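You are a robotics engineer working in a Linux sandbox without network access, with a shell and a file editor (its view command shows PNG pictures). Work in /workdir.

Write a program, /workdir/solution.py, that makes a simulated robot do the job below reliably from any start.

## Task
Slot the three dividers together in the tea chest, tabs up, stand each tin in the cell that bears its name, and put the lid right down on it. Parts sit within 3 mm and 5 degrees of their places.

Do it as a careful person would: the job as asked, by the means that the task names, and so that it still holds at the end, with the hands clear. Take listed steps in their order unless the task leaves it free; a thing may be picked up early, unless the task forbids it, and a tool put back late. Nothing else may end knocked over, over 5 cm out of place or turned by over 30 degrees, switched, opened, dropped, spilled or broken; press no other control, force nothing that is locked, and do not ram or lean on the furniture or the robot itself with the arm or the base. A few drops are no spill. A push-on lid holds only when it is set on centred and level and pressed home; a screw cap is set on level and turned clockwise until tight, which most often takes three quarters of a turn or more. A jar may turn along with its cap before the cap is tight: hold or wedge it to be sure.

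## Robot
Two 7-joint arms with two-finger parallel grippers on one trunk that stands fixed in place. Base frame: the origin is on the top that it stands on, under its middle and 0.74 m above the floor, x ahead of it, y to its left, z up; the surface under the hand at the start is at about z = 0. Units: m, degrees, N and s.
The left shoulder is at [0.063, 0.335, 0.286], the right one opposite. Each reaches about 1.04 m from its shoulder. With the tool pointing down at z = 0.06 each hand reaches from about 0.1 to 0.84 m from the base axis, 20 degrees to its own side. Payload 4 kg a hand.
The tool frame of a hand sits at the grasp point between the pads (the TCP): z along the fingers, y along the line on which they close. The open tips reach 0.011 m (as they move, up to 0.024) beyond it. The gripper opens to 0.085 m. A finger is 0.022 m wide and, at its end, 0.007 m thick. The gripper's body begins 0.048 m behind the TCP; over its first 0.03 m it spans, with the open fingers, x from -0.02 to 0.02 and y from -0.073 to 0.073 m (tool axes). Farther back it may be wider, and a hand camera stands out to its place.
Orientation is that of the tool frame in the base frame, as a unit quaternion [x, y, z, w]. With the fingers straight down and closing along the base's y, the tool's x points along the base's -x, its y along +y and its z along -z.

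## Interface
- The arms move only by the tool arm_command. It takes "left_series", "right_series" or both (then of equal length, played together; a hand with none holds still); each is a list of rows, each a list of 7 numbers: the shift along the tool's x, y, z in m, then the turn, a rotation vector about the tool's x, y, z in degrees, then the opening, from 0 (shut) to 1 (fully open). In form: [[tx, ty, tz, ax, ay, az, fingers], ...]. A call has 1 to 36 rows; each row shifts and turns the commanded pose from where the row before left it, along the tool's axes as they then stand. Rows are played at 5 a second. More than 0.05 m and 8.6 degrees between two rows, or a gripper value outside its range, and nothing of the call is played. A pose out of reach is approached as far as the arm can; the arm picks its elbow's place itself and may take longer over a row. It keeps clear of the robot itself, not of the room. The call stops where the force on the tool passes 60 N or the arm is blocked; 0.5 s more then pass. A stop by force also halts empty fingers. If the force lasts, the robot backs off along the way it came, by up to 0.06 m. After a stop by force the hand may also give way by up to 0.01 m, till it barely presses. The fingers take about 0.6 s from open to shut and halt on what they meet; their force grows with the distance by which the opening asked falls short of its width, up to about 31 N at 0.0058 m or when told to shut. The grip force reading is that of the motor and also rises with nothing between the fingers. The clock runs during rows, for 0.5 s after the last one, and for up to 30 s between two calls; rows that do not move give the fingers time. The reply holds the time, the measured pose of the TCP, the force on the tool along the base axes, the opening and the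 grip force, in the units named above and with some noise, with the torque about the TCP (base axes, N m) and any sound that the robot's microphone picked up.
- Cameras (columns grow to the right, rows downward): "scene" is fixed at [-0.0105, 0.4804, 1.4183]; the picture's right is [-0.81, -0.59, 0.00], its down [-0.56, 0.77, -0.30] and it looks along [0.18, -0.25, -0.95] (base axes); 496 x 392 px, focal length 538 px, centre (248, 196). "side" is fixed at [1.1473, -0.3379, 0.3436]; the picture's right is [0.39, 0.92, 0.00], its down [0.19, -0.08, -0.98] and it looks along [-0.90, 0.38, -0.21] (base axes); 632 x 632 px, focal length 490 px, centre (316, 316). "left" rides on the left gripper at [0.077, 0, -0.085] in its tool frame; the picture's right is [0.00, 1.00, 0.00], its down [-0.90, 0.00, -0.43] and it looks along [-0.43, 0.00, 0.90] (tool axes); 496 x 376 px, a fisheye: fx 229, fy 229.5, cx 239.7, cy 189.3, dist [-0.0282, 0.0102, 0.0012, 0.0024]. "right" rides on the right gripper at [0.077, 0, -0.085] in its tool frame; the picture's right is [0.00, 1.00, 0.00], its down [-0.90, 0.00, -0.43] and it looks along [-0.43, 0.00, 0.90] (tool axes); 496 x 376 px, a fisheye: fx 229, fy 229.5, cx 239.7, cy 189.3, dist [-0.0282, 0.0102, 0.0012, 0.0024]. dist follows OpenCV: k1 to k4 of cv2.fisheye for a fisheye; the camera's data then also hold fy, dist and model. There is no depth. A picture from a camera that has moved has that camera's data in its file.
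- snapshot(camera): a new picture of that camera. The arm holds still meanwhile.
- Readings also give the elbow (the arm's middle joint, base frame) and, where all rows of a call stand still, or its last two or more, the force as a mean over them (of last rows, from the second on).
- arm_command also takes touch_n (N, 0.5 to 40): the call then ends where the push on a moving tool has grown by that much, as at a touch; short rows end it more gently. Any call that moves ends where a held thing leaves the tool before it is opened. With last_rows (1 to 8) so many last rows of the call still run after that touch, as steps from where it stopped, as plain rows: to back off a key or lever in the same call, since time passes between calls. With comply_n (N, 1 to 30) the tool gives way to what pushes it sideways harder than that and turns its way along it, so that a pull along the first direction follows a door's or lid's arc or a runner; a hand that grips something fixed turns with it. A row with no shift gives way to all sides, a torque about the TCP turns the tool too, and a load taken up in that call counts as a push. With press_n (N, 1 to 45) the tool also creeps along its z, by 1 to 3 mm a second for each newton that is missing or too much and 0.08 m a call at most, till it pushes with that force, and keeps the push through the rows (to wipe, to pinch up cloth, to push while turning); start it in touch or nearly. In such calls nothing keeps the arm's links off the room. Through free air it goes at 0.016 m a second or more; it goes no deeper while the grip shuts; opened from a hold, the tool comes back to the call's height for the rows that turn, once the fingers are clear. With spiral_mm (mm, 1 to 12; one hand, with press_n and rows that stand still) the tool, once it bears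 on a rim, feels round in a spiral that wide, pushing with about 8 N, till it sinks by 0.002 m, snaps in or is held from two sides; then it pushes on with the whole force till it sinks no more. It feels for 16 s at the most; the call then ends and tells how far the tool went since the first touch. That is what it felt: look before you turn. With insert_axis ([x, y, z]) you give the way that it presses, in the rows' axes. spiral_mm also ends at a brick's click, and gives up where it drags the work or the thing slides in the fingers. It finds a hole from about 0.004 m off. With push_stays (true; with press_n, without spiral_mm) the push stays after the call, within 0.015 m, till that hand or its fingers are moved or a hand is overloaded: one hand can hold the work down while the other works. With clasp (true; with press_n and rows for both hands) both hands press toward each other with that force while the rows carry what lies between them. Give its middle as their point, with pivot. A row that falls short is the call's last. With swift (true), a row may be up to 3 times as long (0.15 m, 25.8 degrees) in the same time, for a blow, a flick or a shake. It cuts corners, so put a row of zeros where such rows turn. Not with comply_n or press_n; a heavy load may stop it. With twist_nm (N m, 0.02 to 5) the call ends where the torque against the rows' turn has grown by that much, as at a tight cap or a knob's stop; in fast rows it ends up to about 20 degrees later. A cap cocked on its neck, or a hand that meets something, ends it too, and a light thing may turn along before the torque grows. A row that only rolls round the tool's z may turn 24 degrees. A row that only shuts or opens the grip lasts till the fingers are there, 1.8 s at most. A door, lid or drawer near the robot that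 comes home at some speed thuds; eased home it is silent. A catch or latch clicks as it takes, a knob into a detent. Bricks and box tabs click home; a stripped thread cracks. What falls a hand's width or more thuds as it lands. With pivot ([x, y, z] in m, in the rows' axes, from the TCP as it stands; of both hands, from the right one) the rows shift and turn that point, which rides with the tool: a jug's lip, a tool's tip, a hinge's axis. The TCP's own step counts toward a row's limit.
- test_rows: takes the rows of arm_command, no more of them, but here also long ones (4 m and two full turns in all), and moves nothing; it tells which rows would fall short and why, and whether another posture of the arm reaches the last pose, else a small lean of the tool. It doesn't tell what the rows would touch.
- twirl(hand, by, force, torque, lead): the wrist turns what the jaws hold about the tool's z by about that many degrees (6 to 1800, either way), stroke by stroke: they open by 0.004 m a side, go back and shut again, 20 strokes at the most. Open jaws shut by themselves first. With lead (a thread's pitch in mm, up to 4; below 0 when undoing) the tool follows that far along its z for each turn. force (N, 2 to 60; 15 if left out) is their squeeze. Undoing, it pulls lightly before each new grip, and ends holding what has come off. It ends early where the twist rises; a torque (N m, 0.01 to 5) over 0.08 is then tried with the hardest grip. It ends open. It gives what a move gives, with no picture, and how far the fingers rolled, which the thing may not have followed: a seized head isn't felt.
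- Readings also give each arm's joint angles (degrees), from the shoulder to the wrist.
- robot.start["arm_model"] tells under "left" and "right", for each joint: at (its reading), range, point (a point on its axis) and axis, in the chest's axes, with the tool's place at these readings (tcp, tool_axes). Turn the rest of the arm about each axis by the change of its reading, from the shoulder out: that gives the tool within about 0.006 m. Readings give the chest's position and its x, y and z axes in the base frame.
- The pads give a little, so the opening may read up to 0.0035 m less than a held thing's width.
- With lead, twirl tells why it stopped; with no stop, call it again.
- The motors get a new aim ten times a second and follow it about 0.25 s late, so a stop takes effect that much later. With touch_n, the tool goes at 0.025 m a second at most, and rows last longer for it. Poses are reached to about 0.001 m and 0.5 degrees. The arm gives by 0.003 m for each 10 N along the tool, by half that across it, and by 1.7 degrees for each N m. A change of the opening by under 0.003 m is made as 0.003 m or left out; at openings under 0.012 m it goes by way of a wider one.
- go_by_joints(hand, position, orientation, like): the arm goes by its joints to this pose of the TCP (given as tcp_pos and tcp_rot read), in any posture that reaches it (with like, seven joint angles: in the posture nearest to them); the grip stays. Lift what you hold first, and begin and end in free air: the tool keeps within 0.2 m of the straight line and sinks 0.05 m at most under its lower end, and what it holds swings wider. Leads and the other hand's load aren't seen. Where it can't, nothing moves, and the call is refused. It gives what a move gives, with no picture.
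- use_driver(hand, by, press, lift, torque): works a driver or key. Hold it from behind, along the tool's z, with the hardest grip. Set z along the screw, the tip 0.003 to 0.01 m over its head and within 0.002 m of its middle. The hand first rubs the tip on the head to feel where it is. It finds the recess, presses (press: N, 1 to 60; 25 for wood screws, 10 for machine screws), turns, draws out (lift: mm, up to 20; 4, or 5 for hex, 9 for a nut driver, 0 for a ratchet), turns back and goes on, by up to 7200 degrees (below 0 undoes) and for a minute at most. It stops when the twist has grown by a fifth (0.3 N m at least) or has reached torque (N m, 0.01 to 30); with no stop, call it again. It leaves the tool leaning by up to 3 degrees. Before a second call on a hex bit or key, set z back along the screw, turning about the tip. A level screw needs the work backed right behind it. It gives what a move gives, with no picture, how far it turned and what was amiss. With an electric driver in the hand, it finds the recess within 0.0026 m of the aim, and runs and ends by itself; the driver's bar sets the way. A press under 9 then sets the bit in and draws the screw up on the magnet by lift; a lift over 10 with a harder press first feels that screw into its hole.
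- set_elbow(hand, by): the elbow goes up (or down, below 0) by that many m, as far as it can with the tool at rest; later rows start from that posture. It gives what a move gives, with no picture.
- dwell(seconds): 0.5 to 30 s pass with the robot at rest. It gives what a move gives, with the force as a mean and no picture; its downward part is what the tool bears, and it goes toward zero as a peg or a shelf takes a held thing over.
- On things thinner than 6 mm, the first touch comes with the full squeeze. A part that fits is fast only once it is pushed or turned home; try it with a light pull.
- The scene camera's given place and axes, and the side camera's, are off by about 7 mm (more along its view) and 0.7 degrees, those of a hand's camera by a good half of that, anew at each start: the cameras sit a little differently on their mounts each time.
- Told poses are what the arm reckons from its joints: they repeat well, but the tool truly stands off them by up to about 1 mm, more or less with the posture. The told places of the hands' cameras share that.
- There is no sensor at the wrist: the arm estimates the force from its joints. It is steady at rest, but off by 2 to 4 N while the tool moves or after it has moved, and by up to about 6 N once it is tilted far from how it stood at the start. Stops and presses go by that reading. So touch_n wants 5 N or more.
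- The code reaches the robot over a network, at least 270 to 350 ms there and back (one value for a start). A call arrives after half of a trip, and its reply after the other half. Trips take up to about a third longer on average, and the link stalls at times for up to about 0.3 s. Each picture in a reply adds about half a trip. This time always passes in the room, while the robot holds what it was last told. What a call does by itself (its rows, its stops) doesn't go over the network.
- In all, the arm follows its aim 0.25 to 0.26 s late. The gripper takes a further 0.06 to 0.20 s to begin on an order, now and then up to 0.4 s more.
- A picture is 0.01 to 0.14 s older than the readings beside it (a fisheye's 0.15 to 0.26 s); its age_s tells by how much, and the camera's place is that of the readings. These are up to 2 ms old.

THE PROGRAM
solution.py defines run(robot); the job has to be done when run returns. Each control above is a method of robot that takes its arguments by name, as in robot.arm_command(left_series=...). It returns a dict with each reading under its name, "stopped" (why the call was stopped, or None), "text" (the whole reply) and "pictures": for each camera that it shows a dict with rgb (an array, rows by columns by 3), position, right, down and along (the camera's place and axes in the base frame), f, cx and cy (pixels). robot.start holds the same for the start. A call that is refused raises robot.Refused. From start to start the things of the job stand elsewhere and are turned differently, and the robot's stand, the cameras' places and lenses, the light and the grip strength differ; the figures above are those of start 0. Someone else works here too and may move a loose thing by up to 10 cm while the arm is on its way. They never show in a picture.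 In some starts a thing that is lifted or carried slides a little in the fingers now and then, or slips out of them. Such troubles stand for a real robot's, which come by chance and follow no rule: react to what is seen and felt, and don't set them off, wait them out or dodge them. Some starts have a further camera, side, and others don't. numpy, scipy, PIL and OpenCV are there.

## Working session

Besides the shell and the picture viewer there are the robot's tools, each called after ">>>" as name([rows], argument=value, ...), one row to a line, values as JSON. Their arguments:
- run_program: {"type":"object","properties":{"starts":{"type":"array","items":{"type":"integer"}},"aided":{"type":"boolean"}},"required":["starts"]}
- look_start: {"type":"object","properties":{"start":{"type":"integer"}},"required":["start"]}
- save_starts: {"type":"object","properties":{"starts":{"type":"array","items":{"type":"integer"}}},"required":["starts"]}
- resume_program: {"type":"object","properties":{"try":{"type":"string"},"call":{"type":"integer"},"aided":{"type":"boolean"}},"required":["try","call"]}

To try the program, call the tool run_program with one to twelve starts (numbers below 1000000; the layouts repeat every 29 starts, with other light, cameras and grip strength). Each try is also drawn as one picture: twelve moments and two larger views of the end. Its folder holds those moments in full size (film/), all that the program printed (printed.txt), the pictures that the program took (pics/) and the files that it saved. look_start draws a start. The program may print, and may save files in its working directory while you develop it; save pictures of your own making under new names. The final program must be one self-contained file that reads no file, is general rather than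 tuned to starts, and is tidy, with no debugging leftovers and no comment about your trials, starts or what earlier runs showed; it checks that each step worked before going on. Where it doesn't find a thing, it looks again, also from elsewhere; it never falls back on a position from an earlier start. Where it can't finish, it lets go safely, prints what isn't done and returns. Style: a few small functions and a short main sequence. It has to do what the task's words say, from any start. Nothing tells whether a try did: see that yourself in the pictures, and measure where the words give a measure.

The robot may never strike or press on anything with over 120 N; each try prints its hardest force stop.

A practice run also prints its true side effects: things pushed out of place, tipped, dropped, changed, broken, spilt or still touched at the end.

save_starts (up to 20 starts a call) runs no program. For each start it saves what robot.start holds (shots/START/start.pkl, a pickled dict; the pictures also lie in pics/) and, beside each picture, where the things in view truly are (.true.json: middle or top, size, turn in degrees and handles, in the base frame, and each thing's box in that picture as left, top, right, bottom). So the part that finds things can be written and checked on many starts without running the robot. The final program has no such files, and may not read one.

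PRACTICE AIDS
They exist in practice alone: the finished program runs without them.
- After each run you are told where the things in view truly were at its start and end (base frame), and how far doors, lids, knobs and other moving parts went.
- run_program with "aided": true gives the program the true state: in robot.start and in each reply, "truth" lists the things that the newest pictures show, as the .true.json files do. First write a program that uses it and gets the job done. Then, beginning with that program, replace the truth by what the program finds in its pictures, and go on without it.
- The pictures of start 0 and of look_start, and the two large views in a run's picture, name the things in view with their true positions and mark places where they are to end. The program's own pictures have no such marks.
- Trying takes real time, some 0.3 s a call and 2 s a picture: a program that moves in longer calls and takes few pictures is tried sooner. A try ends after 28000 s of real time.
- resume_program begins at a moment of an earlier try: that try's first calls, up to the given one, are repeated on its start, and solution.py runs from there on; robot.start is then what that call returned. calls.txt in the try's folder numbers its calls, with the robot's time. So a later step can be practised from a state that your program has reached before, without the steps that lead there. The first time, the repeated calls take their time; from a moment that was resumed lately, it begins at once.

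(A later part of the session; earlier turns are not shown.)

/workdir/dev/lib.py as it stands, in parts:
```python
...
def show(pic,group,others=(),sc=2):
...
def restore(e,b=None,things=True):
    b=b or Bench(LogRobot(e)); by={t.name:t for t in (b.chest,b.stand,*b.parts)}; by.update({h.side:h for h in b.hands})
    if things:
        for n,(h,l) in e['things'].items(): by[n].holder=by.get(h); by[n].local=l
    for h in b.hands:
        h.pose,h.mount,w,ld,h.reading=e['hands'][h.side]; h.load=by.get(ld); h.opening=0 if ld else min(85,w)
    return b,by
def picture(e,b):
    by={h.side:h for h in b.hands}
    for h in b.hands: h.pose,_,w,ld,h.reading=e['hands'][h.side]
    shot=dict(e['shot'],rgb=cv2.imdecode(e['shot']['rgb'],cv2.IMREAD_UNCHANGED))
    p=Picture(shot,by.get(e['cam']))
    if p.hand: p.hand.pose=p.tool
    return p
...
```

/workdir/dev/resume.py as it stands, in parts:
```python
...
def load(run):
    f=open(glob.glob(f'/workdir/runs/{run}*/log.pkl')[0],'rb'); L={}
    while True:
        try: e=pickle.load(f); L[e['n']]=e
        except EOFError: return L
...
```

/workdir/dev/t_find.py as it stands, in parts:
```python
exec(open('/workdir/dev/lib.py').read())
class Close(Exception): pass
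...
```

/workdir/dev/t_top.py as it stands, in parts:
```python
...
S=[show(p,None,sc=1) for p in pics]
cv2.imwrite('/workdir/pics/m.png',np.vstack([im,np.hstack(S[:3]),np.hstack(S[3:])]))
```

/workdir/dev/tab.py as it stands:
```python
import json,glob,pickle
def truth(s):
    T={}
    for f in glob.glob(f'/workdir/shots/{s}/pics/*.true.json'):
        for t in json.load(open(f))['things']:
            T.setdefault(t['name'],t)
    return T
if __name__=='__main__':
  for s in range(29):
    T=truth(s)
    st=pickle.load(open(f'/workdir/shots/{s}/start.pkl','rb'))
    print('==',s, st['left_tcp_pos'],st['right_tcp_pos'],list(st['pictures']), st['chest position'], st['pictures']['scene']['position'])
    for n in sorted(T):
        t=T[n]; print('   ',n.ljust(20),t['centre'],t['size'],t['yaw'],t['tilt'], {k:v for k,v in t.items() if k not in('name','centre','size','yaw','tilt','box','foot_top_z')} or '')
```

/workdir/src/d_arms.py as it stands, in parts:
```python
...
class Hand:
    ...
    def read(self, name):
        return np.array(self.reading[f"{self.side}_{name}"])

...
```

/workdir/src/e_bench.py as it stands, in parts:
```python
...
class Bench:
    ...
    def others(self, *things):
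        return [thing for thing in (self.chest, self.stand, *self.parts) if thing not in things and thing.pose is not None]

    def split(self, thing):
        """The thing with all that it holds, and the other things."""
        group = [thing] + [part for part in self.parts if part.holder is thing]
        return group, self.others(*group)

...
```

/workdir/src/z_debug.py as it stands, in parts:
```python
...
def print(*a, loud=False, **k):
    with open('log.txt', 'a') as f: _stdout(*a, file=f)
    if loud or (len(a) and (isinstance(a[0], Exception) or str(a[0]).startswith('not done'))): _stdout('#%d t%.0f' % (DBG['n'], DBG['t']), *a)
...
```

>>> run_program(starts=[5,0,3,14], aided=true)

```text
start 5: the program ran to its end; ended at 413 s after 121 calls; force stops 0; side effects: none; picture: runs/011_start5/film.png
truly, at the start (base frame, m): tea chest middle [0.308, -0.011, 0.027], turned 86.0 degrees; mint tin middle [0.348, 0.27, 0.031], turned 119.0 degrees; assam tin middle [0.475, 0.244, 0.031], turned -17.0 degrees; earl grey tin middle [0.157, 0.098, 0.031], turned -81.0 degrees; lemon tin middle [0.485, 0.039, 0.031], turned -44.0 degrees; rooibos tin middle [0.366, 0.184, 0.031], turned 89.0 degrees; breakfast tin middle [0.468, 0.457, 0.031], turned -100.0 degrees; twin tab divider middle [0.312, -0.227, 0.035], turned 171.0 degrees; long divider middle [0.319, -0.182, 0.035], turned 171.0 degrees; middle tab divider middle [0.305, -0.271, 0.035], turned 171.0 degrees; tea chest lid middle [0.38, -0.387, 0.028], turned 0.0 degrees; divider stand middle [0.312, -0.227, 0.011], turned 81.0 degrees
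truly, at the end (base frame, m): tea chest middle [0.308, -0.011, 0.027], turned 86.0 degrees; mint tin middle [0.348, 0.27, 0.031], turned 119.0 degrees; assam tin middle [0.475, 0.244, 0.031], turned -17.0 degrees; earl grey tin middle [0.157, 0.098, 0.031], turned -81.0 degrees; lemon tin middle [0.485, 0.039, 0.031], turned -44.0 degrees; rooibos tin middle [0.366, 0.184, 0.031], turned 89.0 degrees; breakfast tin middle [0.468, 0.457, 0.031], turned -100.0 degrees; twin tab divider middle [0.304, -0.069, 0.039], turned 176.0 degrees; long divider middle [0.308, -0.011, 0.039], turned 86.0 degrees; middle tab divider middle [0.309, -0.272, 0.035], turned 171.0 degrees; tea chest lid middle [0.38, -0.387, 0.028], turned 0.0 degrees; divider stand middle [0.312, -0.227, 0.011], turned 81.0 degrees; mug middle [0.06, -0.55, 0.048], turned -140.0 degrees; mug middle [0.06, 0.55, 0.048], turned -140.0 degrees
#76 t256 the middle tab divider slipped out of the fingers
#91 t296 the middle tab divider was not found
#105 t344 the middle tab divider was not found
#120 t406 the middle tab divider was not found
#121 t412 not done: ['middle tab divider', 'lemon tin', 'rooibos tin', 'breakfast tin', 'mint tin', 'assam tin', 'earl grey tin', 'lid']

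start 0: the program ran to its end; ended at 772 s after 253 calls; force stops 0; side effects: none; picture: runs/011_start0/film.png
truly, at the start (base frame, m): tea chest middle [0.267, 0.061, 0.027], turned 86.0 degrees; mint tin middle [0.07, 0.437, 0.031], turned -166.0 degrees; assam tin middle [0.364, 0.367, 0.031], turned 121.0 degrees; earl grey tin middle [0.124, 0.124, 0.031], turned -140.0 degrees; lemon tin middle [0.447, 0.256, 0.031], turned -176.0 degrees; rooibos tin middle [0.186, 0.281, 0.031], turned -58.0 degrees; breakfast tin middle [0.409, 0.481, 0.031], turned -148.0 degrees; twin tab divider middle [0.246, -0.149, 0.035], turned 178.0 degrees; long divider middle [0.247, -0.104, 0.035], turned 178.0 degrees; middle tab divider middle [0.244, -0.194, 0.035], turned 178.0 degrees; tea chest lid middle [0.322, -0.343, 0.028], turned 166.0 degrees; divider stand middle [0.246, -0.149, 0.011], turned 88.0 degrees
truly, at the end (base frame, m): tea chest middle [0.267, 0.061, 0.027], turned 86.0 degrees; mint tin middle [0.291, -0.022, 0.041], turned 85.0 degrees; assam tin middle [0.297, 0.037, 0.041], turned 85.0 degrees; earl grey tin middle [0.302, 0.118, 0.041], turned -94.0 degrees; lemon tin middle [0.231, -0.016, 0.041], turned 84.0 degrees; rooibos tin middle [0.235, 0.042, 0.041], turned -95.0 degrees; breakfast tin middle [0.243, 0.122, 0.041], turned -94.0 degrees; twin tab divider middle [0.262, 0.004, 0.039], turned 176.0 degrees; long divider middle [0.267, 0.06, 0.039], turned 86.0 degrees; middle tab divider middle [0.268, 0.076, 0.039], turned 175.0 degrees; tea chest lid middle [0.267, 0.062, 0.074], turned 86.0 degrees; mug middle [0.01, -0.5, 0.048], turned -140.0 degrees
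#95 t308 the lemon tin slipped out of the fingers
#167 t515 the mint tin is not where it was
#253 t772 not done: []

start 3: the program ran to its end; ended at 361 s after 120 calls; force stops 0; side effects: none; picture: runs/011_start3/film.png
truly, at the start (base frame, m): tea chest middle [0.288, -0.065, 0.027], turned -80.0 degrees; mint tin middle [0.468, -0.45, 0.031], turned 123.0 degrees; assam tin middle [0.282, -0.266, 0.031], turned 178.0 degrees; earl grey tin middle [0.46, -0.227, 0.031], turned -60.0 degrees; lemon tin middle [0.191, -0.249, 0.031], turned -34.0 degrees; rooibos tin middle [0.553, -0.292, 0.031], turned -66.0 degrees; breakfast tin middle [0.247, -0.415, 0.031], turned 45.0 degrees; twin tab divider middle [0.296, 0.148, 0.035], turned 1.0 degrees; long divider middle [0.297, 0.103, 0.035], turned 1.0 degrees; middle tab divider middle [0.296, 0.193, 0.035], turned 1.0 degrees; tea chest lid middle [0.295, 0.385, 0.028], turned 62.0 degrees; mug middle [0.59, -0.6, 0.048], turned 40.0 degrees; divider stand middle [0.296, 0.148, 0.011], turned -89.0 degrees
truly, at the end (base frame, m): tea chest middle [0.288, -0.064, 0.027], turned -80.0 degrees; mint tin middle [0.468, -0.45, 0.031], turned 123.0 degrees; assam tin middle [0.282, -0.266, 0.031], turned 178.0 degrees; earl grey tin middle [0.46, -0.227, 0.031], turned -60.0 degrees; lemon tin middle [0.191, -0.249, 0.031], turned -34.0 degrees; rooibos tin middle [0.553, -0.292, 0.031], turned -66.0 degrees; breakfast tin middle [0.247, -0.415, 0.031], turned 45.0 degrees; twin tab divider middle [0.278, -0.008, 0.039], turned 10.0 degrees; long divider middle [0.289, -0.064, 0.039], turned -80.0 degrees; middle tab divider middle [0.298, 0.194, 0.035], turned 1.0 degrees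; tea chest lid middle [0.295, 0.385, 0.028], turned 62.0 degrees; mug middle [0.59, 0.5, 0.048], turned 40.0 degrees; mug middle [0.59, -0.6, 0.048], turned 40.0 degrees
#77 t235 the middle tab divider slipped out of the fingers
#92 t269 the middle tab divider was not found
#106 t316 the middle tab divider was not found
#120 t361 the middle tab divider was not found
#120 t361 not done: ['middle tab divider', 'lemon tin', 'rooibos tin', 'breakfast tin', 'mint tin', 'assam tin', 'earl grey tin', 'lid']

start 14: the program ran to its end; ended at 639 s after 206 calls; force stops 0; side effects: none; picture: runs/011_start14/film.png
truly, at the start (base frame, m): tea chest middle [0.341, -0.004, 0.027], turned 168.0 degrees; mint tin middle [0.136, 0.39, 0.031], turned 81.0 degrees; assam tin middle [0.456, 0.194, 0.031], turned 43.0 degrees; earl grey tin middle [0.16, 0.108, 0.031], turned -175.0 degrees; lemon tin middle [0.291, 0.174, 0.031], turned 100.0 degrees; rooibos tin middle [0.181, 0.292, 0.031], turned -1.0 degrees; breakfast tin middle [0.418, 0.431, 0.031], turned -32.0 degrees; twin tab divider middle [0.433, -0.214, 0.035], turned -173.0 degrees; long divider middle [0.427, -0.169, 0.035], turned -173.0 degrees; middle tab divider middle [0.439, -0.258, 0.035], turned -173.0 degrees; tea chest lid middle [0.414, -0.397, 0.028], turned 165.0 degrees; divider stand middle [0.433, -0.214, 0.011], turned 97.0 degrees
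truly, at the end (base frame, m): tea chest middle [0.341, -0.004, 0.027], turned 168.0 degrees; mint tin middle [0.424, 0.008, 0.041], turned -11.0 degrees; assam tin middle [0.368, 0.022, 0.041], turned 166.0 degrees; earl grey tin middle [0.288, 0.038, 0.041], turned -12.0 degrees; lemon tin middle [0.411, -0.051, 0.041], turned 168.0 degrees; rooibos tin middle [0.354, -0.039, 0.041], turned 169.0 degrees; breakfast tin middle [0.277, -0.02, 0.041], turned -12.0 degrees; twin tab divider middle [0.397, -0.016, 0.039], turned -102.0 degrees; long divider middle [0.341, -0.004, 0.039], turned 168.0 degrees; middle tab divider middle [0.325, -0.001, 0.039], turned -102.0 degrees; tea chest lid middle [0.341, -0.003, 0.074], turned 168.0 degrees; divider stand middle [0.433, -0.213, 0.011], turned 97.0 degrees; mug middle [0.06, -0.55, 0.048], turned -140.0 degrees; mug middle [0.06, 0.55, 0.048], turned -140.0 degrees
#206 t639 not done: []
```

```bash
cd /workdir; for s in 5 3 0; do grep -B7 -A1 'left the tool' runs/011_start$s/log.txt | cut -c1-230; echo; done; grep -B8 'mint tin is not where' runs/011_start0/log.txt | cut -c1-170 | head -9; for s in 0 14 3 5; do echo == $s; grep -E 'sameness|misfit|is_home|measure_load| fit ' runs/011_start$s/log.txt | awk '{ if ($1=="fit") printf "fit(%s %s) ", $2, ($4 ~ /^[01]\./ ? $4 : ($5 ~ /^[01]\./ ? $5 : $3)); else if ($1=="sameness") printf "same %s ", $2; else if ($1=="misfit") printf "mis%s %s %s %s ", $2,$3,$4,$5; else if ($1=="is_home") printf "\n"; else print }' | cut -c1-260; done
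```

```text
    measure stand 0.95 [ 312.99 -226.11    0.41   -0.05    0.03  170.68] true [ 312. -227.] z0 yaw 81.0 tilt 0 (0.5s)
    fit middle tab divider 0.96 [ 305.92 -270.52    6.43   -0.05    0.03  170.74] true [ 305. -271.] z6 yaw 171.0 tilt 0 (0.0s)
#72 t248 L arm 4 [ 326.2 -274.4   96.2] F [0.0, -1.7, 2.6] w21.3 q [ 62  60 -12  48  11  73 -62]  
#73 t252 L arm 12 [ 326.4 -274.2   60.9] F [1.0, 0.2, 0.2] w21.3 q [ 62  62 -11  51  11  68 -62] {'touch_n': 8} 
#74 t254 L arm 2 [ 326.5 -274.3   61.1] F [0.9, 0.4, 0.4] w4.7 q [ 62  62 -11  51  11  68 -62]  
#75 snap left
    fit middle tab divider 0.00 [ 305.92 -270.52    6.43   -0.05    0.03  170.74] true [ 305. -271.] z6 yaw 171.0 tilt 0 (0.0s)
#76 t256 L arm 7 [ 326.3 -274.7  106.4] F [1.2, -1.8, 0.5] w0.0 q [ 62  59 -11  48  10  74 -62]  !! stopped in row 7 (left hand): the held thing left the tool; the commanded pose is now the measured one
   TROUBLE in pick_up the middle tab divider slipped out of the fingers

    measure stand 0.94 [297.56 147.81   0.79  -0.03  -0.1    0.9 ] true [296. 148.] z0 yaw -89.0 tilt 0 (0.5s)
    fit middle tab divider 0.79 [296.83 192.83   6.77  -0.03  -0.1    0.71] true [296. 193.] z6 yaw 1.0 tilt 0 (0.1s)
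#73 t228 L arm 4 [316.4 193.4  96.3] F [-2.1, 0.4, 0.5] w21.6 q [ 10  22 -23 132  18  30 -48]  
#74 t232 L arm 12 [317.  193.8  61.3] F [-2.6, -0.9, 1.5] w21.6 q [ 15  27 -17 134  22  22 -52] {'touch_n': 8} 
#75 t233 L arm 2 [317.2 193.8  61.5] F [-2.4, -1.0, 1.4] w4.8 q [ 15  27 -17 134  22  22 -52]  
#76 snap left
    fit middle tab divider 0.00 [296.83 192.83   6.77  -0.03  -0.1    0.71] true [296. 194.] z6 yaw 1.0 tilt 0 (0.0s)
#77 t235 L arm 7 [317.  193.6 106. ] F [-1.2, -0.2, 1.4] w0.0 q [  9  20 -24 131  16  32 -46]  !! stopped in row 6 (left hand): the held thing left the tool; the commanded pose is now the measured one
   TROUBLE in pick_up the middle tab divider slipped out of the fingers

#90 t297 L arm 4 [448.2 256.1 108.6] F [-2.2, 0.3, 1.5] w31.6 q [  3  28 -11 112   8  40 -22]  
#91 t300 L arm 12 [448.1 256.6  72.9] F [-0.1, 1.5, 0.7] w31.6 q [  4  32  -9 114   9  34 -23] {'touch_n': 8} 
#92 t302 L arm 2 [448.3 256.6  73.2] F [0.0, 1.4, 0.9] w16.0 q [  4  32  -9 114   9  34 -23]  
#93 snap left
    fit lemon tin 0.62 [447.5  256.46   0.65   0.06   0.02   4.61] true [446. 257.] z0 yaw -176.0 tilt 0 (0.0s)
#94 t305 L arm 7 [448.3 256.2 117.4] F [-0.5, -1.2, -3.0] w16.0 q [  3  27 -11 112   7  42 -22]  
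    pick_up done (0.5s)
#95 t308 L arm 26 [389.7 118.9 172.4] F [-0.4, 1.4, 0.7] w0.0 q [ 15  22 -23 108  12  52  -8]  !! heard: thud stopped in row 13 (left hand): the held thing left the tool; the commanded pose is now the measured one
   TROUBLE in set_in the lemon tin slipped out of the fingers

    fit breakfast tin 0.70 [239.75 125.01  10.92  -0.13   0.1   85.79] true [243. 122.] z10 yaw -94.0 tilt 0 (0.0s)
    is_home breakfast tin True [ 3.22  2.51  0.75 -0.13  0.26  0.13] true [243. 122.] z10 yaw -94.0 tilt 0 (0.0s)
    install done (2.0s)
#165 t511 L arm 17 [398.  500.7 271.9] F [-1.3, 1.3, -1.8] w85.2 q [-28  12  -2 100   0  68   2]  
    choose_grip mint tin left [276.34  85.15  74.27   2.87   0.02 -29.98  -0.01] -> [309.97 -37.71  84.09 123.38   0.1  -29.89  -0.03] (0.1s)
#166 t515 L arm 16 [ 76.8 451.  129.2] F [0.1, 0.3, 1.1] w32.0 q [-68  20  23 136  -8  56   9]  
#167 snap left
    measure mint tin 0.46 [ 77.14 446.82   0.19  -0.06   0.01 102.12] true [ 70. 437.] z0 yaw -166.0 tilt 0 (0.1s)
   TROUBLE in pick_up the mint tin is not where it was
== 0
fit(chest 0.95) fit(chest 0.94) fit(twin 0.79) fit(twin 0.88) same 0.85 mis[0.14 3.66 4.72] [-0.08     measure_load twin tab divider 0.86 in hand [ 0.27 -0.08 -0.61  0.05  2.78  0.09] true [261.   4.] z72 yaw 176.0 tilt 2 (0.8s)
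    measure_load twin tab divider 0.82 in hand [ 0.38 -0.17 -0.35 -0.1   2.62  0.12] true [262.   3.] z72 yaw 175.0 tilt 3 (0.7s)
mis[ 0.3 -1.74 -0.99] fit(twin 0.90) 
fit(long 0.51) fit(long 0.44) same 0.62 mis[0.55 0.38 0.63] [-0.11 fit(long 0.98) 
fit(middle 0.82) fit(middle 0.00) same 0.72 mis[ 0.09 -0.68 -0.43] fit(middle 0.00) 
fit(lemon 0.62) fit(lemon 0.64) same 0.05     measure_load lemon tin 0.59 in hand [-0.96 -0.4   2.3  -0.09  1.65  1.43] true [233. -18.] z92 yaw 86.0 tilt 0 (0.3s)
mis[ 0.44 -0.18 0.34] fit(lemon 0.00) 
fit(rooibos 0.73) same 0.69 mis[ 0. -4. -4.]     measure_load rooibos tin 0.85 in hand [-1.19 -1.01  0.37 -1.09  0.13 -2.55] true [236.  42.] z92 yaw -98.0 tilt 0 (0.3s)
    measure_load rooibos tin 0.79 in hand [-1.57 -1.06  0.72 -1.27  0.42 -2.89] true [235.  42.] z91 yaw -95.0 tilt 0 (0.3s)
mis[0.98 0.49 0.7 ] fit(rooibos 0.00) 
fit(breakfast 0.95) same 0.82 mis[ 0.7 -0.92 -0.58] fit(breakfast 0.70) 
fit(mint 0.94) same 0.67 mis[ 1.15 -0.79 -0.73] fit(mint 0.00) 
fit(assam 0.68) same 0.69 mis[ 1.36 -0.47 -0.28] fit(assam 0.55) 
fit(earl 0.91) same 0.80 mis[ 0. -4. -4.]     measure_load earl grey tin 0.69 in hand [-0.65 -0.53  0.99 -0.26  0.62  0.05] true [302. 118.] z92 yaw -95.0 tilt 0 (0.3s)
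mis[ 1.1 -0.29 0.2 fit(earl 0.00) 
fit(lid 0.79)     measure_load lid 0.71 in hand [ 0.51 -0.09  0.02  0.07 -0.11  0.13] true [265.  61.] z77 yaw 86.0 tilt 0 (0.7s)
fit(lid 0.87) mis[1.34 2.17 2.97] [     measure_load lid 0.74 in hand [ 0.35 -0.24 -2.38 -0.04  0.03  0.2 ] true [267.  61.] z76 yaw 86.0 tilt 0 (0.7s)
fit(lid 0.91) mis[ 0.6 -0.59 -0.23] fit(lid 0.76) 
== 14
fit(chest 0.97) fit(chest 0.95) fit(twin 0.81) fit(twin 0.00) same 0.43     measure_load twin tab divider 0.91 in hand [0.34 0.07 0.37 0.04 0.17 0.16] true [397. -17.] z72 yaw -103.0 tilt 3 (0.7s)
mis[ 0.08 -0.76 -0.56] fit(twin 0.00) 
fit(long 0.51) fit(long 0.46) same 0.86 mis[1.23 0.26 0.56] [-0.46 fit(long 0.97) 
fit(middle 0.71) fit(middle 0.00) same 0.75 mis[ 0.33 -0.06 0.31] fit(middle 1.00) 
fit(lemon 0.80) same 0.12     measure_load lemon tin 0.89 in hand [-0.66 -0.21  1.44 -0.29 -0.26  0.38] true [413. -53.] z91 yaw 167.0 tilt 0 (0.4s)
mis[1.01 0.81 1.16] [ fit(lemon 0.00) 
fit(rooibos 0.69) same 0.66 mis[ 0. -4. -4.]     measure_load rooibos tin 0.88 in hand [ 1.16 -0.08  1.26  0.2  -1.24 -0.57] true [354. -37.] z93 yaw 169.0 tilt 0 (0.3s)
mis[0.38 0.19 0.36] [-0.23 fit(rooibos 0.00) 
fit(breakfast 0.72) same 0.92 mis[ 0.82 -1.53 -1.24] fit(breakfast 0.61) 
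fit(mint 0.74) same 0.69 mis[ 0. -4. -4.]     measure_load mint tin 0.60 in hand [-1.47 -0.24  0.39 -1.62  0.99 -0.4 ] true [426.   8.] z92 yaw -12.0 tilt 0 (0.3s)
mis[ 0.97 -0.91 -0.48] fit(mint 0.00) 
fit(assam 0.70) same 0.64 mis[ 0. -4. -4.]     measure_load assam tin 0.80 in hand [-1.18  0.49  0.93  0.09  1.01  1.46] true [368.  21.] z92 yaw 167.0 tilt 0 (0.3s)
mis[ 0.86 -0.49 -0.24] fit(assam 0.29) 
fit(earl 0.94) same 0.73 mis[ 0.6 -0.88 -0.5 fit(earl 0.73) 
fit(lid 0.79)     measure_load lid 0.92 in hand [ 0.55 -0.39 -0.29 -0.46 -0.37  0.07] true [341.  -4.] z79 yaw 168.0 tilt 0 (0.7s)
fit(lid 0.94) mis[ 0.19 -0.02 0.35] fit(lid 0.96) 
== 3
fit(chest 0.95) fit(chest 0.95) fit(twin 0.79) fit(twin 0.83) same 0.79 mis[ 0.21 -0. 0.25] fit(twin 0.96) 
fit(long 0.64) fit(long 0.82) same 0.70 mis[ 1.12 16.59 17.34]     measure_load long divider 0.86 in hand [ 1.09  0.15 -0.96  1.12  0.15  0.17] true [288. -64.] z74 yaw -80.0 tilt 1 (0.7s)
mis[ 0.23 -1.57 -0.92] fit(long 1.00) 
fit(middle 0.79) fit(middle 0.00) 
== 5
fit(chest 0.95) fit(chest 0.94) fit(twin 0.84) fit(twin 0.84) same 0.90 mis[ 0.17 -0.51 -0.49] fit(twin 0.94) 
fit(long 0.49) fit(long 0.64) same 0.56     measure_load long divider 0.91 in hand [ 0.28  0.02  0.2   0.52 -0.07 -0.12] true [309. -10.] z72 yaw 86.0 tilt 2 (0.7s)
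mis[ 0.05 -0.84 -0.26] fit(long 0.98) 
fit(middle 0.96) fit(middle 0.00) 
```

View /workdir/runs/011_start0/film.png

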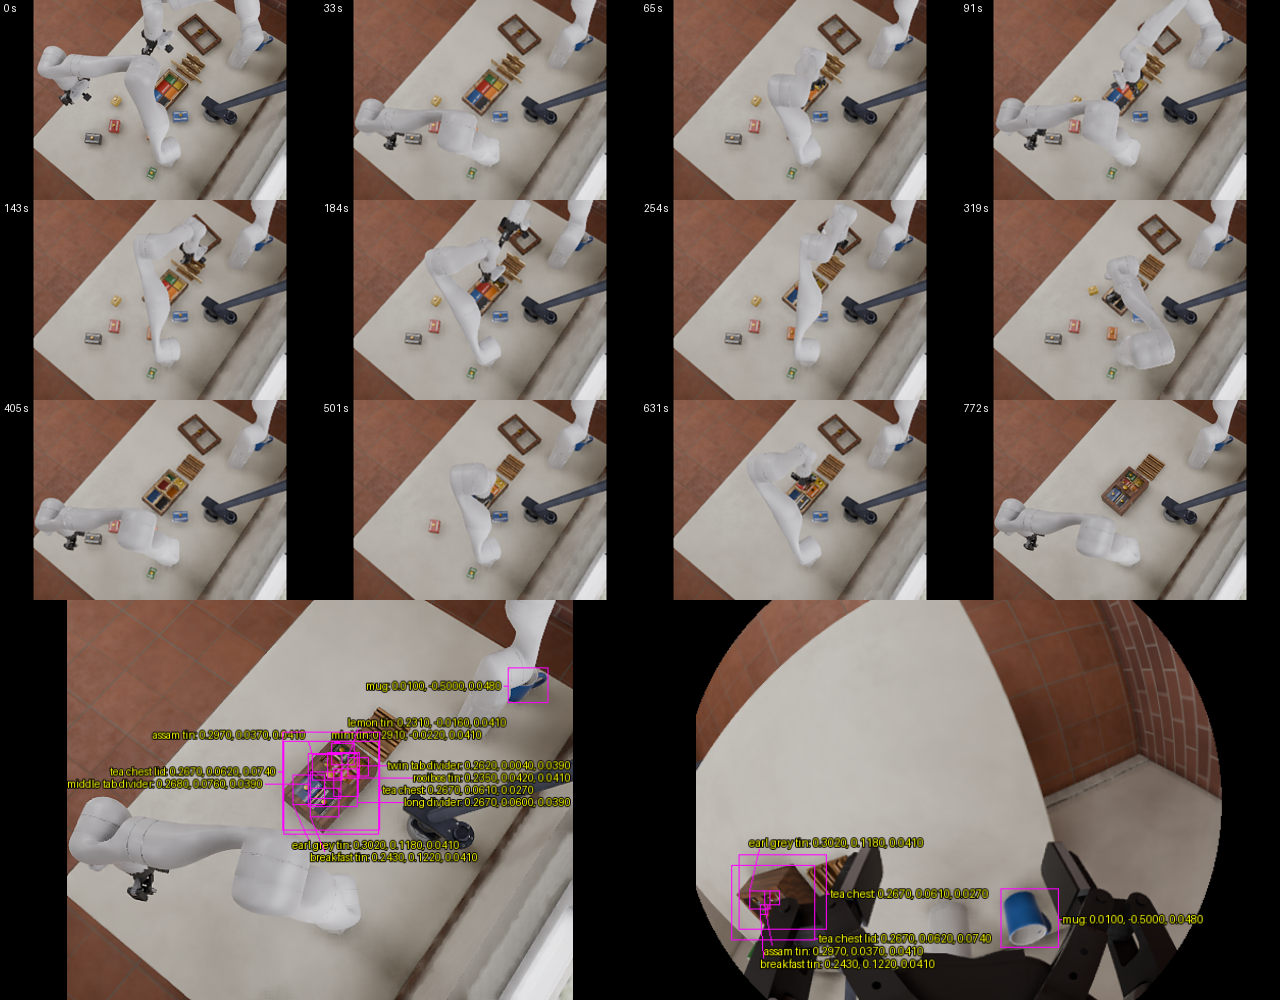

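```bash
cd /workdir; cat > dev/after.py <<'E'
import re,sys
t=open(sys.argv[1]).read().split('\n'); last=None
for l in t:
    m=re.match(r'#(\d+) snap',l)
    if m: last=m.group(1)
    if 'is_home' in l: print(last,end=' ')
E
N=$(python dev/after.py runs/011_start14/log.txt); echo $N; python - $N <<'E'
import sys; N=sys.argv[1:]
exec(open('/workdir/dev/lib.py').read())
L=load('011_start14'); ims=[]
K=sorted(L); lidk=[k for k in K if L[k]['hands']['right'][3]=='lid' or L[k]['hands']['left'][3]=='lid']
for n in [int(n) for n in N]+lidk[:2]:
    e=L[n]; b,by=restore(e); pic=picture(e,b)
    part=[p for p in b.parts if p.holder is b.chest or p.holder in b.hands][-1]
    im=show(pic,[part],b.others(part),sc=1); cv2.putText(im,str(n),(10,30),0,1,(0,255,255),2); ims.append(im)
cv2.imwrite('/workdir/pics/m.png',np.vstack([np.hstack(ims[i:i+4]) for i in range(0,12,4)]))
E
```

```text
50 65 79 95 116 131 151 172 187 204
```

View /workdir/pics/m.png

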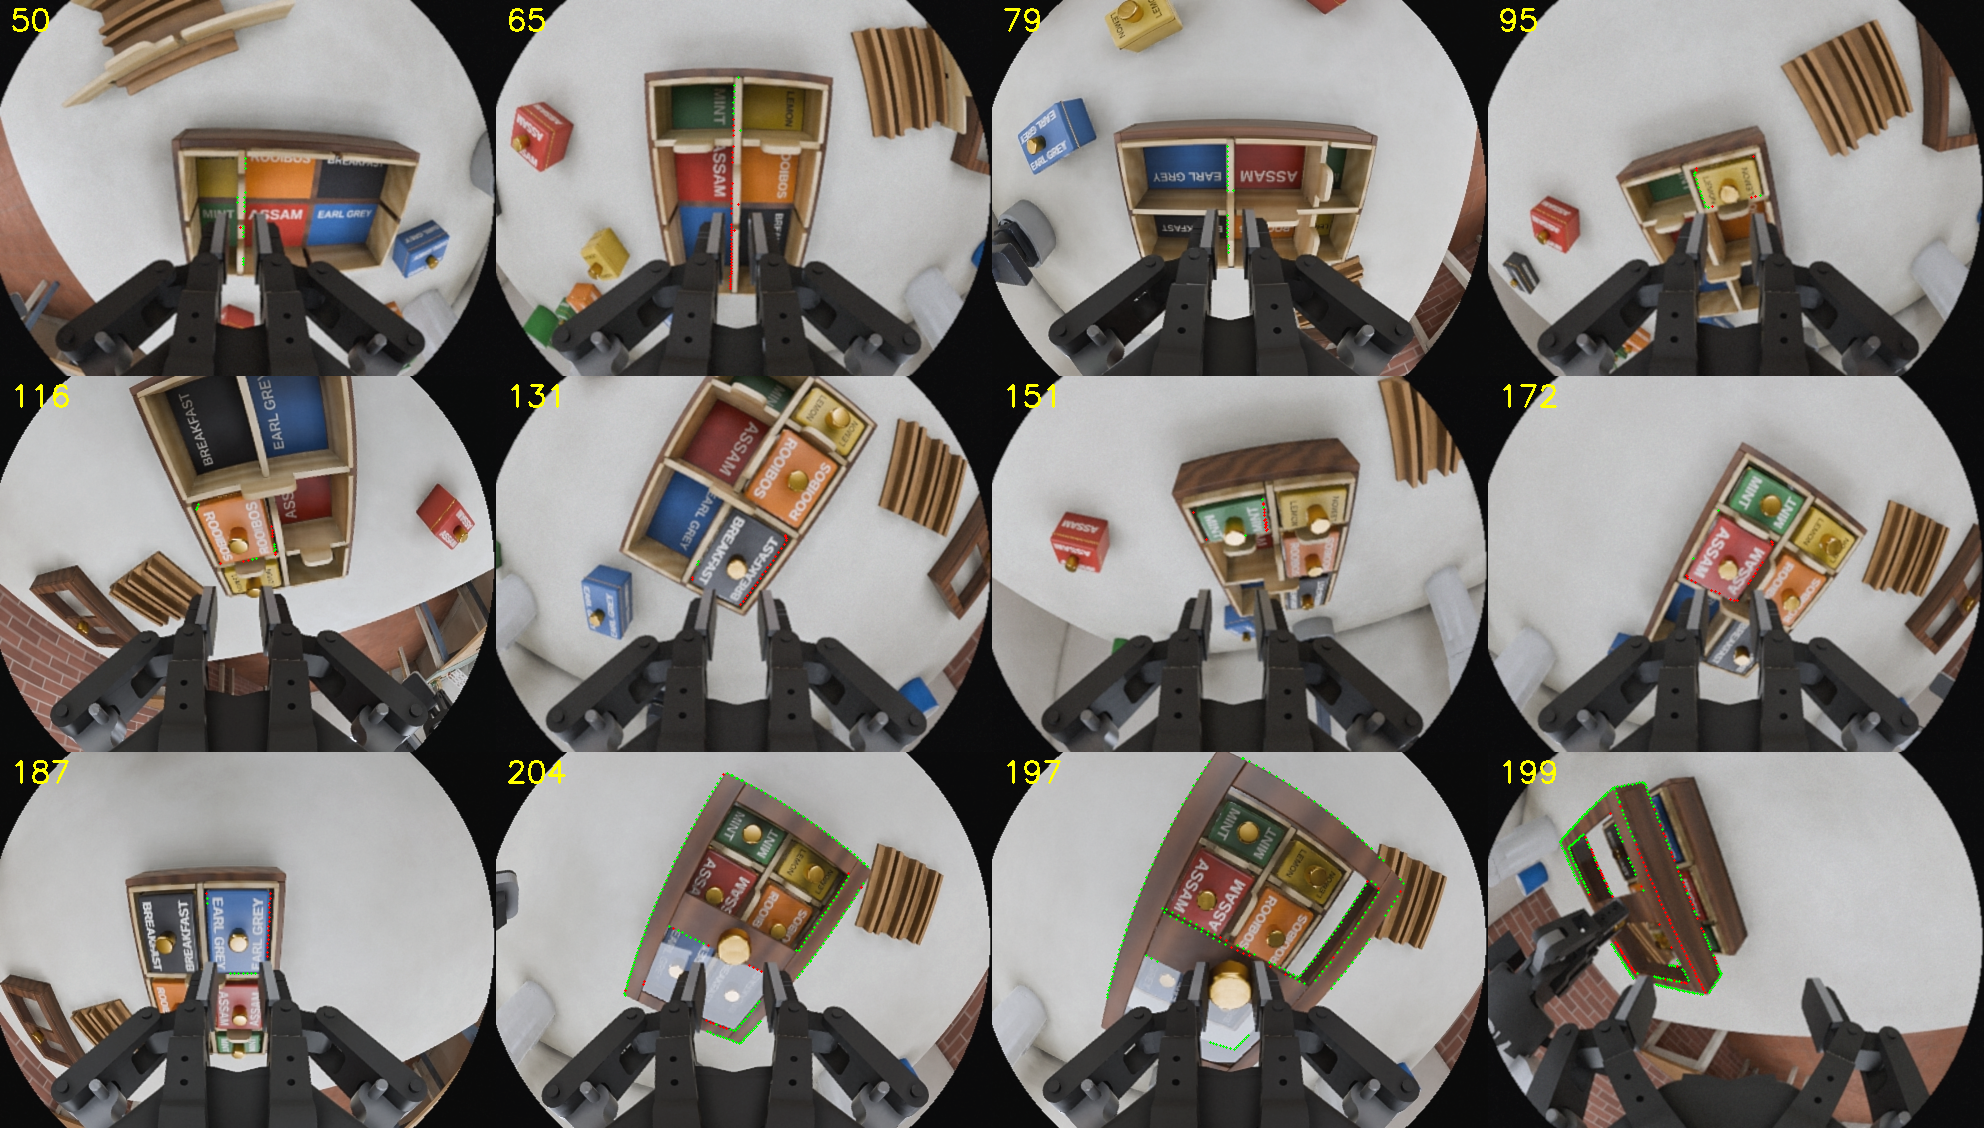

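```bash
cd /workdir; ls; wc -l src/*.py; cat dev/build.sh; cat src/a_geometry.py src/b_things.py
```

```text
dev
pics
runs
shots
solution.py
src
start0
   77 src/a_geometry.py
  187 src/b_things.py
  252 src/c_sight.py
  242 src/d_arms.py
  119 src/e_bench.py
  153 src/f_job.py
   70 src/z_debug.py
 1100 total
#!/bin/sh
cd /workdir
if [ "$1" = final ]; then cat src/[a-y]_*.py > solution.py; else cat src/[a-z]_*.py > solution.py; fi
python -c "import ast;ast.parse(open('solution.py').read())" && wc -l solution.py
"""Slot the dividers into the tea chest, stand the tins in their cells and put the lid on.

Lengths are in mm and angles in degrees; a pose is a 4 x 4 matrix. Every thing is a few painted
boxes. It is found by its colours and then measured by fitting its edges to a hand's picture.
"""
from contextlib import suppress
from copy import copy
from functools import cached_property
from itertools import product

import cv2
import numpy as np
from numpy.linalg import inv, norm
from scipy.spatial.transform import Rotation


class Trouble(Exception):
    """A step did not work."""


# ---------------------------------------------------------------- poses

def pose(shift=(0, 0, 0), turn=(0, 0, 0)):
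    matrix = np.eye(4)
    matrix[:3, :3] = Rotation.from_rotvec(np.array(turn, float), degrees=True).as_matrix()
    matrix[:3, 3] = shift
    return matrix


def upright(x=0, y=0, z=0, yaw=0):
    return pose((x, y, z), (0, 0, yaw))


def raised(place, by):
    return upright(z=by) @ place


def levelled(place):
    """The pose set flat on the table."""
    return upright(*place[:2, 3], 0, np.degrees(np.arctan2(place[1, 0], place[0, 0])))


def pointing_down(x, y, z, yaw, lean=0):
    """A tool pose; the camera stands out toward yaw, and the wrist leans that way."""
    return upright(x, y, z, yaw) @ pose(turn=(180, 0, 0)) @ pose(turn=(0, -lean, 0))


def step(start, end):
    """Shift and turn from one pose to another, in the axes of the first."""
    change = inv(start) @ end
    return np.r_[change[:3, 3], Rotation.from_matrix(change[:3, :3]).as_rotvec(degrees=True)]


def near(start, end, mm, degrees):
    change = step(start, end)
    return norm(change[:3]) <= mm and norm(change[3:]) <= degrees


def carry(place, points):
    """The points as placed by a pose, or by each of several poses."""
    if place.ndim == 3:
        return points @ place[:, :3, :3].transpose(0, 2, 1) + place[:, None, :3, 3]
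    return points @ place[:3, :3].T + place[:3, 3]


def unit(vectors):
    return vectors / (norm(vectors, axis=-1, keepdims=True) + 1e-12)


def dot(a, b):
    return (a * b).sum(-1)


def wrap(angle):
    return (angle + 180) % 360 - 180


# ---------------------------------------------------------------- the things

# Linear RGB, as a share of the table's. Nothing is measured against a surface that is "vague".
PAINTS = {
    "table": (1, 1, 1), "vague": (0.1, 0.1, 0.1),
    "walnut": (0.26, 0.15, 0.10), "oak": (0.44, 0.27, 0.14), "maple": (1.0, 0.8, 0.52),
    "mint": (0.16, 0.36, 0.16), "assam": (0.82, 0.16, 0.13), "earl grey": (0.14, 0.28, 0.62),
    "lemon": (0.92, 0.66, 0.15), "rooibos": (1.05, 0.42, 0.14), "breakfast": (0.09, 0.09, 0.10),
}
PAINT = {name: number for number, name in enumerate(PAINTS)}
COLOURS = np.array(list(PAINTS.values()))

TIP = 24                               # how far the fingers reach beyond the TCP
FLOOR, LEDGE, RIM = 10, 46, 54         # heights in the chest: floor, outer wall and lining
GROOVES = (-57.5, 15.5)                # where the two cross dividers stand
CELLS = {"lemon": (-80, 30.5, 34), "rooibos": (-21, 30.5, 62), "breakfast": (59, 30.5, 76),
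         "mint": (-80, -30.5, 34), "assam": (-21, -30.5, 62), "earl grey": (59, -30.5, 76)}


def mirrored(boxes):
    """Boxes (x0, x1, y0, y1, z0, z1, paint) and their mirror images in x and y."""
    return list(dict.fromkeys((*sorted((i * b[0], i * b[1])), *sorted((j * b[2], j * b[3])), *b[4:])
                              for b in boxes for i in (1, -1) for j in (1, -1)))


def ring(outer, inner, bottom, top, paint):
    return mirrored([(-outer[0], outer[0], inner[1], outer[1], bottom, top, paint),
                     (inner[0], outer[0], -outer[1], outer[1], bottom, top, paint)])


def between_slots(half_length, slots):
    ends = [-half_length, *(x + side for x in slots for side in (-3.5, 3.5)), half_length]
    return list(zip(ends[::2], ends[1::2]))


def chest_boxes():
    lining = [(a, b, *y, FLOOR, RIM, "maple") for a, b in between_slots(104, GROOVES)
              for y in ((58.5, 62.5), (-62.5, -58.5))]
    labels = [(x - length / 2 - 2, x + length / 2 + 2, y - 27, y + 27, FLOOR, FLOOR + 0.3, name)
              for name, (x, y, length) in CELLS.items()]
    return ([(-111, 111, -69.5, 69.5, 0, FLOOR, "walnut")] + lining + labels
            + ring((111, 69.5), (104, 62.5), 0, LEDGE, "walnut")
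            + mirrored([(100, 104, 3.5, 62.5, FLOOR, RIM, "maple")]))


def divider_boxes(half_length, slots_below, slots_above, tabs, half_tab):
    spans = [(*x, 0, 20, "maple") for x in between_slots(half_length, slots_below)]
    spans += [(*x, 20, 40, "maple") for x in between_slots(half_length, slots_above)]
    for x in tabs:
        flat = half_tab - 6
        spans += [(x - flat, x + flat, 40, 58, "maple"),
                  (x - half_tab, x - flat, 40, 58, "vague"), (x + flat, x + half_tab, 40, 58, "vague")]
    return [(a, b, -2.5, 2.5, *rest) for a, b, *rest in spans]


def stand_boxes():
    rails = [(-55, 55, y + 3.3, y + 9.8, 6, 22, "oak") for y in (-45, 0, 45)]
    return mirrored([(-55, 55, -65, 65, 0, 6, "oak")] + rails)


def lid_boxes():
    return (ring((111, 69.5), (95, 53.3), 29, 35, "walnut") + ring((111, 69.5), (106, 64.5), 0, 29, "walnut")
            + [(-16, 16, -69.5, 69.5, 29, 35, "walnut"), (-13, 13, -13, 13, 35, 56, "vague")])


def tin_boxes(name):
    half = CELLS[name][2] / 2
    return [(-half, half, -25, 25, 0, 46, name), (-8, 8, -8, 8, 46, 62, "vague")]


def gripper_boxes(opening):
    inner = opening / 2
    tip = np.sqrt(57 ** 2 - (inner - 6) ** 2) - 33
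    return mirrored([(-11, 11, inner, inner + 8, tip - 38, tip, "vague"),
                     (-13, 13, inner, inner + 14, tip - 38, tip - 16, "vague"),
                     (-15, 15, inner, inner + 32, tip - 60, tip - 34, "vague"),
                     (-20, 20, inner / 2 + 3, 73, -78, tip - 52, "vague"),
                     (-20, 20, -73, 73, -78, -50, "vague")])


class Thing:
    """Boxes at a pose; a thing that rests in or on a holder moves with it."""

    def __init__(self, name, boxes, rounding=0.7, symmetric=True):
        self.name, self.rounding, self.known_edges = name, rounding, {}
        self.flips = (0, 180) if symmetric else (0,)
        corners = np.array([box[:6] for box in boxes], float)
        self.low, self.high = corners[:, 0::2], corners[:, 1::2]
        self.paint = np.array([PAINT[box[6]] for box in boxes])
        self.holder = self.local = None

    @property
    def pose(self):
        if self.holder is None:
            return self.local
        return None if self.holder.pose is None else self.holder.pose @ self.local

    def put(self, place, holder=None):
        self.holder = holder
        self.local = place if holder is None else inv(holder.pose) @ place

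    def edges(self, spacing):
        """Points along the boxes' edges, each with the normals of the two faces that meet there."""
        if spacing not in self.known_edges:
            found, axes = [], np.eye(3)
            for (low, high), axis, i, j in product(zip(self.low, self.high), range(3), (1, -1), (1, -1)):
                middle, half = (low + high) / 2, (high - low) / 2
                count = int(2 * half[axis] / spacing + 0.5)
                first, second = i * axes[axis - 1], j * axes[axis - 2]
                for along in (np.arange(count) * 2 + 1) / max(count, 1) - 1:
                    found.append((middle + half * (first + second + along * axes[axis]), first, second))
            self.known_edges[spacing] = np.array(found).transpose(1, 0, 2)
        return self.known_edges[spacing]

    def hit(self, origin, rays):
        """Range, paint and upward share of the surface that each ray meets first."""
        place = inv(self.pose)
        start, slopes = carry(place, origin), 1 / (rays @ place[:3, :3].T + 1e-12)
        reach, paint, top = np.full(len(rays), np.inf), np.zeros(len(rays), int), np.ones(len(rays), bool)
        which = np.arange(len(rays))
        for low, high in (self.low.min(0)[None], self.high.max(0)[None]), (self.low, self.high):
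            a, b = (low - start) * slopes[which, None], (high - start) * slopes[which, None]
            enter = np.minimum(a, b)
            met = np.where((enter.max(2) <= np.maximum(a, b).min(2)) & (enter.max(2) > 0), enter.max(2), np.inf)
            rows = np.nonzero(np.isfinite(met.min(1)))[0]
            which, box = which[rows], met[rows].argmin(1)
        reach[which], paint[which], top[which] = met[rows, box], self.paint[box], enter[rows, box].argmax(1) == 2
        return reach, paint, top

    def gap(self, points):
        """Least distance of the points from the thing."""
        own = carry(inv(self.pose), points)[:, None]
        return norm(np.maximum(np.maximum(self.low - own, own - self.high), 0), axis=2).min()


class Part(Thing):
    """A thing that goes into the chest or onto it.

    home: its pose there. entry: its poses on the way in, from home. play: how far off the first of
    them it may be. width: what the fingers close on. grips: tool poses on it.
    """

    def __init__(self, name, boxes, home, entry, play, width, grips, **looks):
        super().__init__(name, boxes, **looks)
        self.home, self.entry, self.play, self.width, self.grips = home, entry, play, width, np.array(grips)
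        self.kind = name.split()[-1]


def grips_at(spots, height, yaws, leans):
    """Tool poses with the fingers around a spot and their lowest corner at that height."""
    return [pointing_down(x, 0, height + 11 * abs(np.sin(np.radians(lean))) + 7 * np.cos(np.radians(lean)), yaw, lean)
            @ pose((0, 0, 7 - TIP)) for x, yaw, lean in product(spots, yaws, leans)]


def make_divider(name, half_length, layout, home, spots, **looks):
    """A divider goes in with one end low, which slides to its wall before the other end follows."""
    pitch = (0, -np.degrees(2.5 / half_length), 0)
    entry = [pose((1.6, 0, 50), pitch), pose((1.6, 0, 36), pitch), pose((-1, 0, 36), pitch), pose((-0.5, 0, 31))]
    return Part(name + " divider", divider_boxes(half_length, *layout), home, entry, 1.2, 5,
                grips_at(spots, 30, (0, 180), (0, 12, -12)), **looks)


def make_parts():
    """The parts in the order in which they go in: slots that open upward have to be there first."""
    def knob(height):
        return grips_at([0], height + 2, range(0, 360, 15), (0, 10, -10, 20, -20, 30, -30, 38, -38))

    return [make_divider("twin tab", 62, ([], [0], [-30, 30], 15), upright(GROOVES[0], 0, FLOOR, 90), (-28, 28)),
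            make_divider("long", 103.5, (GROOVES[:1], GROOVES[1:], [-21], 20), upright(z=FLOOR), [-17], symmetric=False),
            make_divider("middle tab", 62, ([0], [], [0], 20), upright(GROOVES[1], 0, FLOOR, 90), (-21, 21)),
            *(Part(name + " tin", tin_boxes(name), upright(x, y, FLOOR), [upright(z=66)], 1.3, 16, knob(46), rounding=2.5)
              for name, (x, y, _) in CELLS.items()),
            Part("lid", lid_boxes(), upright(z=LEDGE), [upright(z=18)], 1.0, 26, knob(35))]


def gripper(opening, tool):
    fingers = Thing("gripper", gripper_boxes(opening))
    fingers.put(tool)
    return fingers


def first_hit(things, origin, rays):
    hits = np.array([thing.hit(origin, rays) for thing in things], float)
    reach, paint, top = hits[hits[:, 0].argmin(0), :, np.arange(len(rays))].T
    return reach, paint.astype(int), top > 0
```

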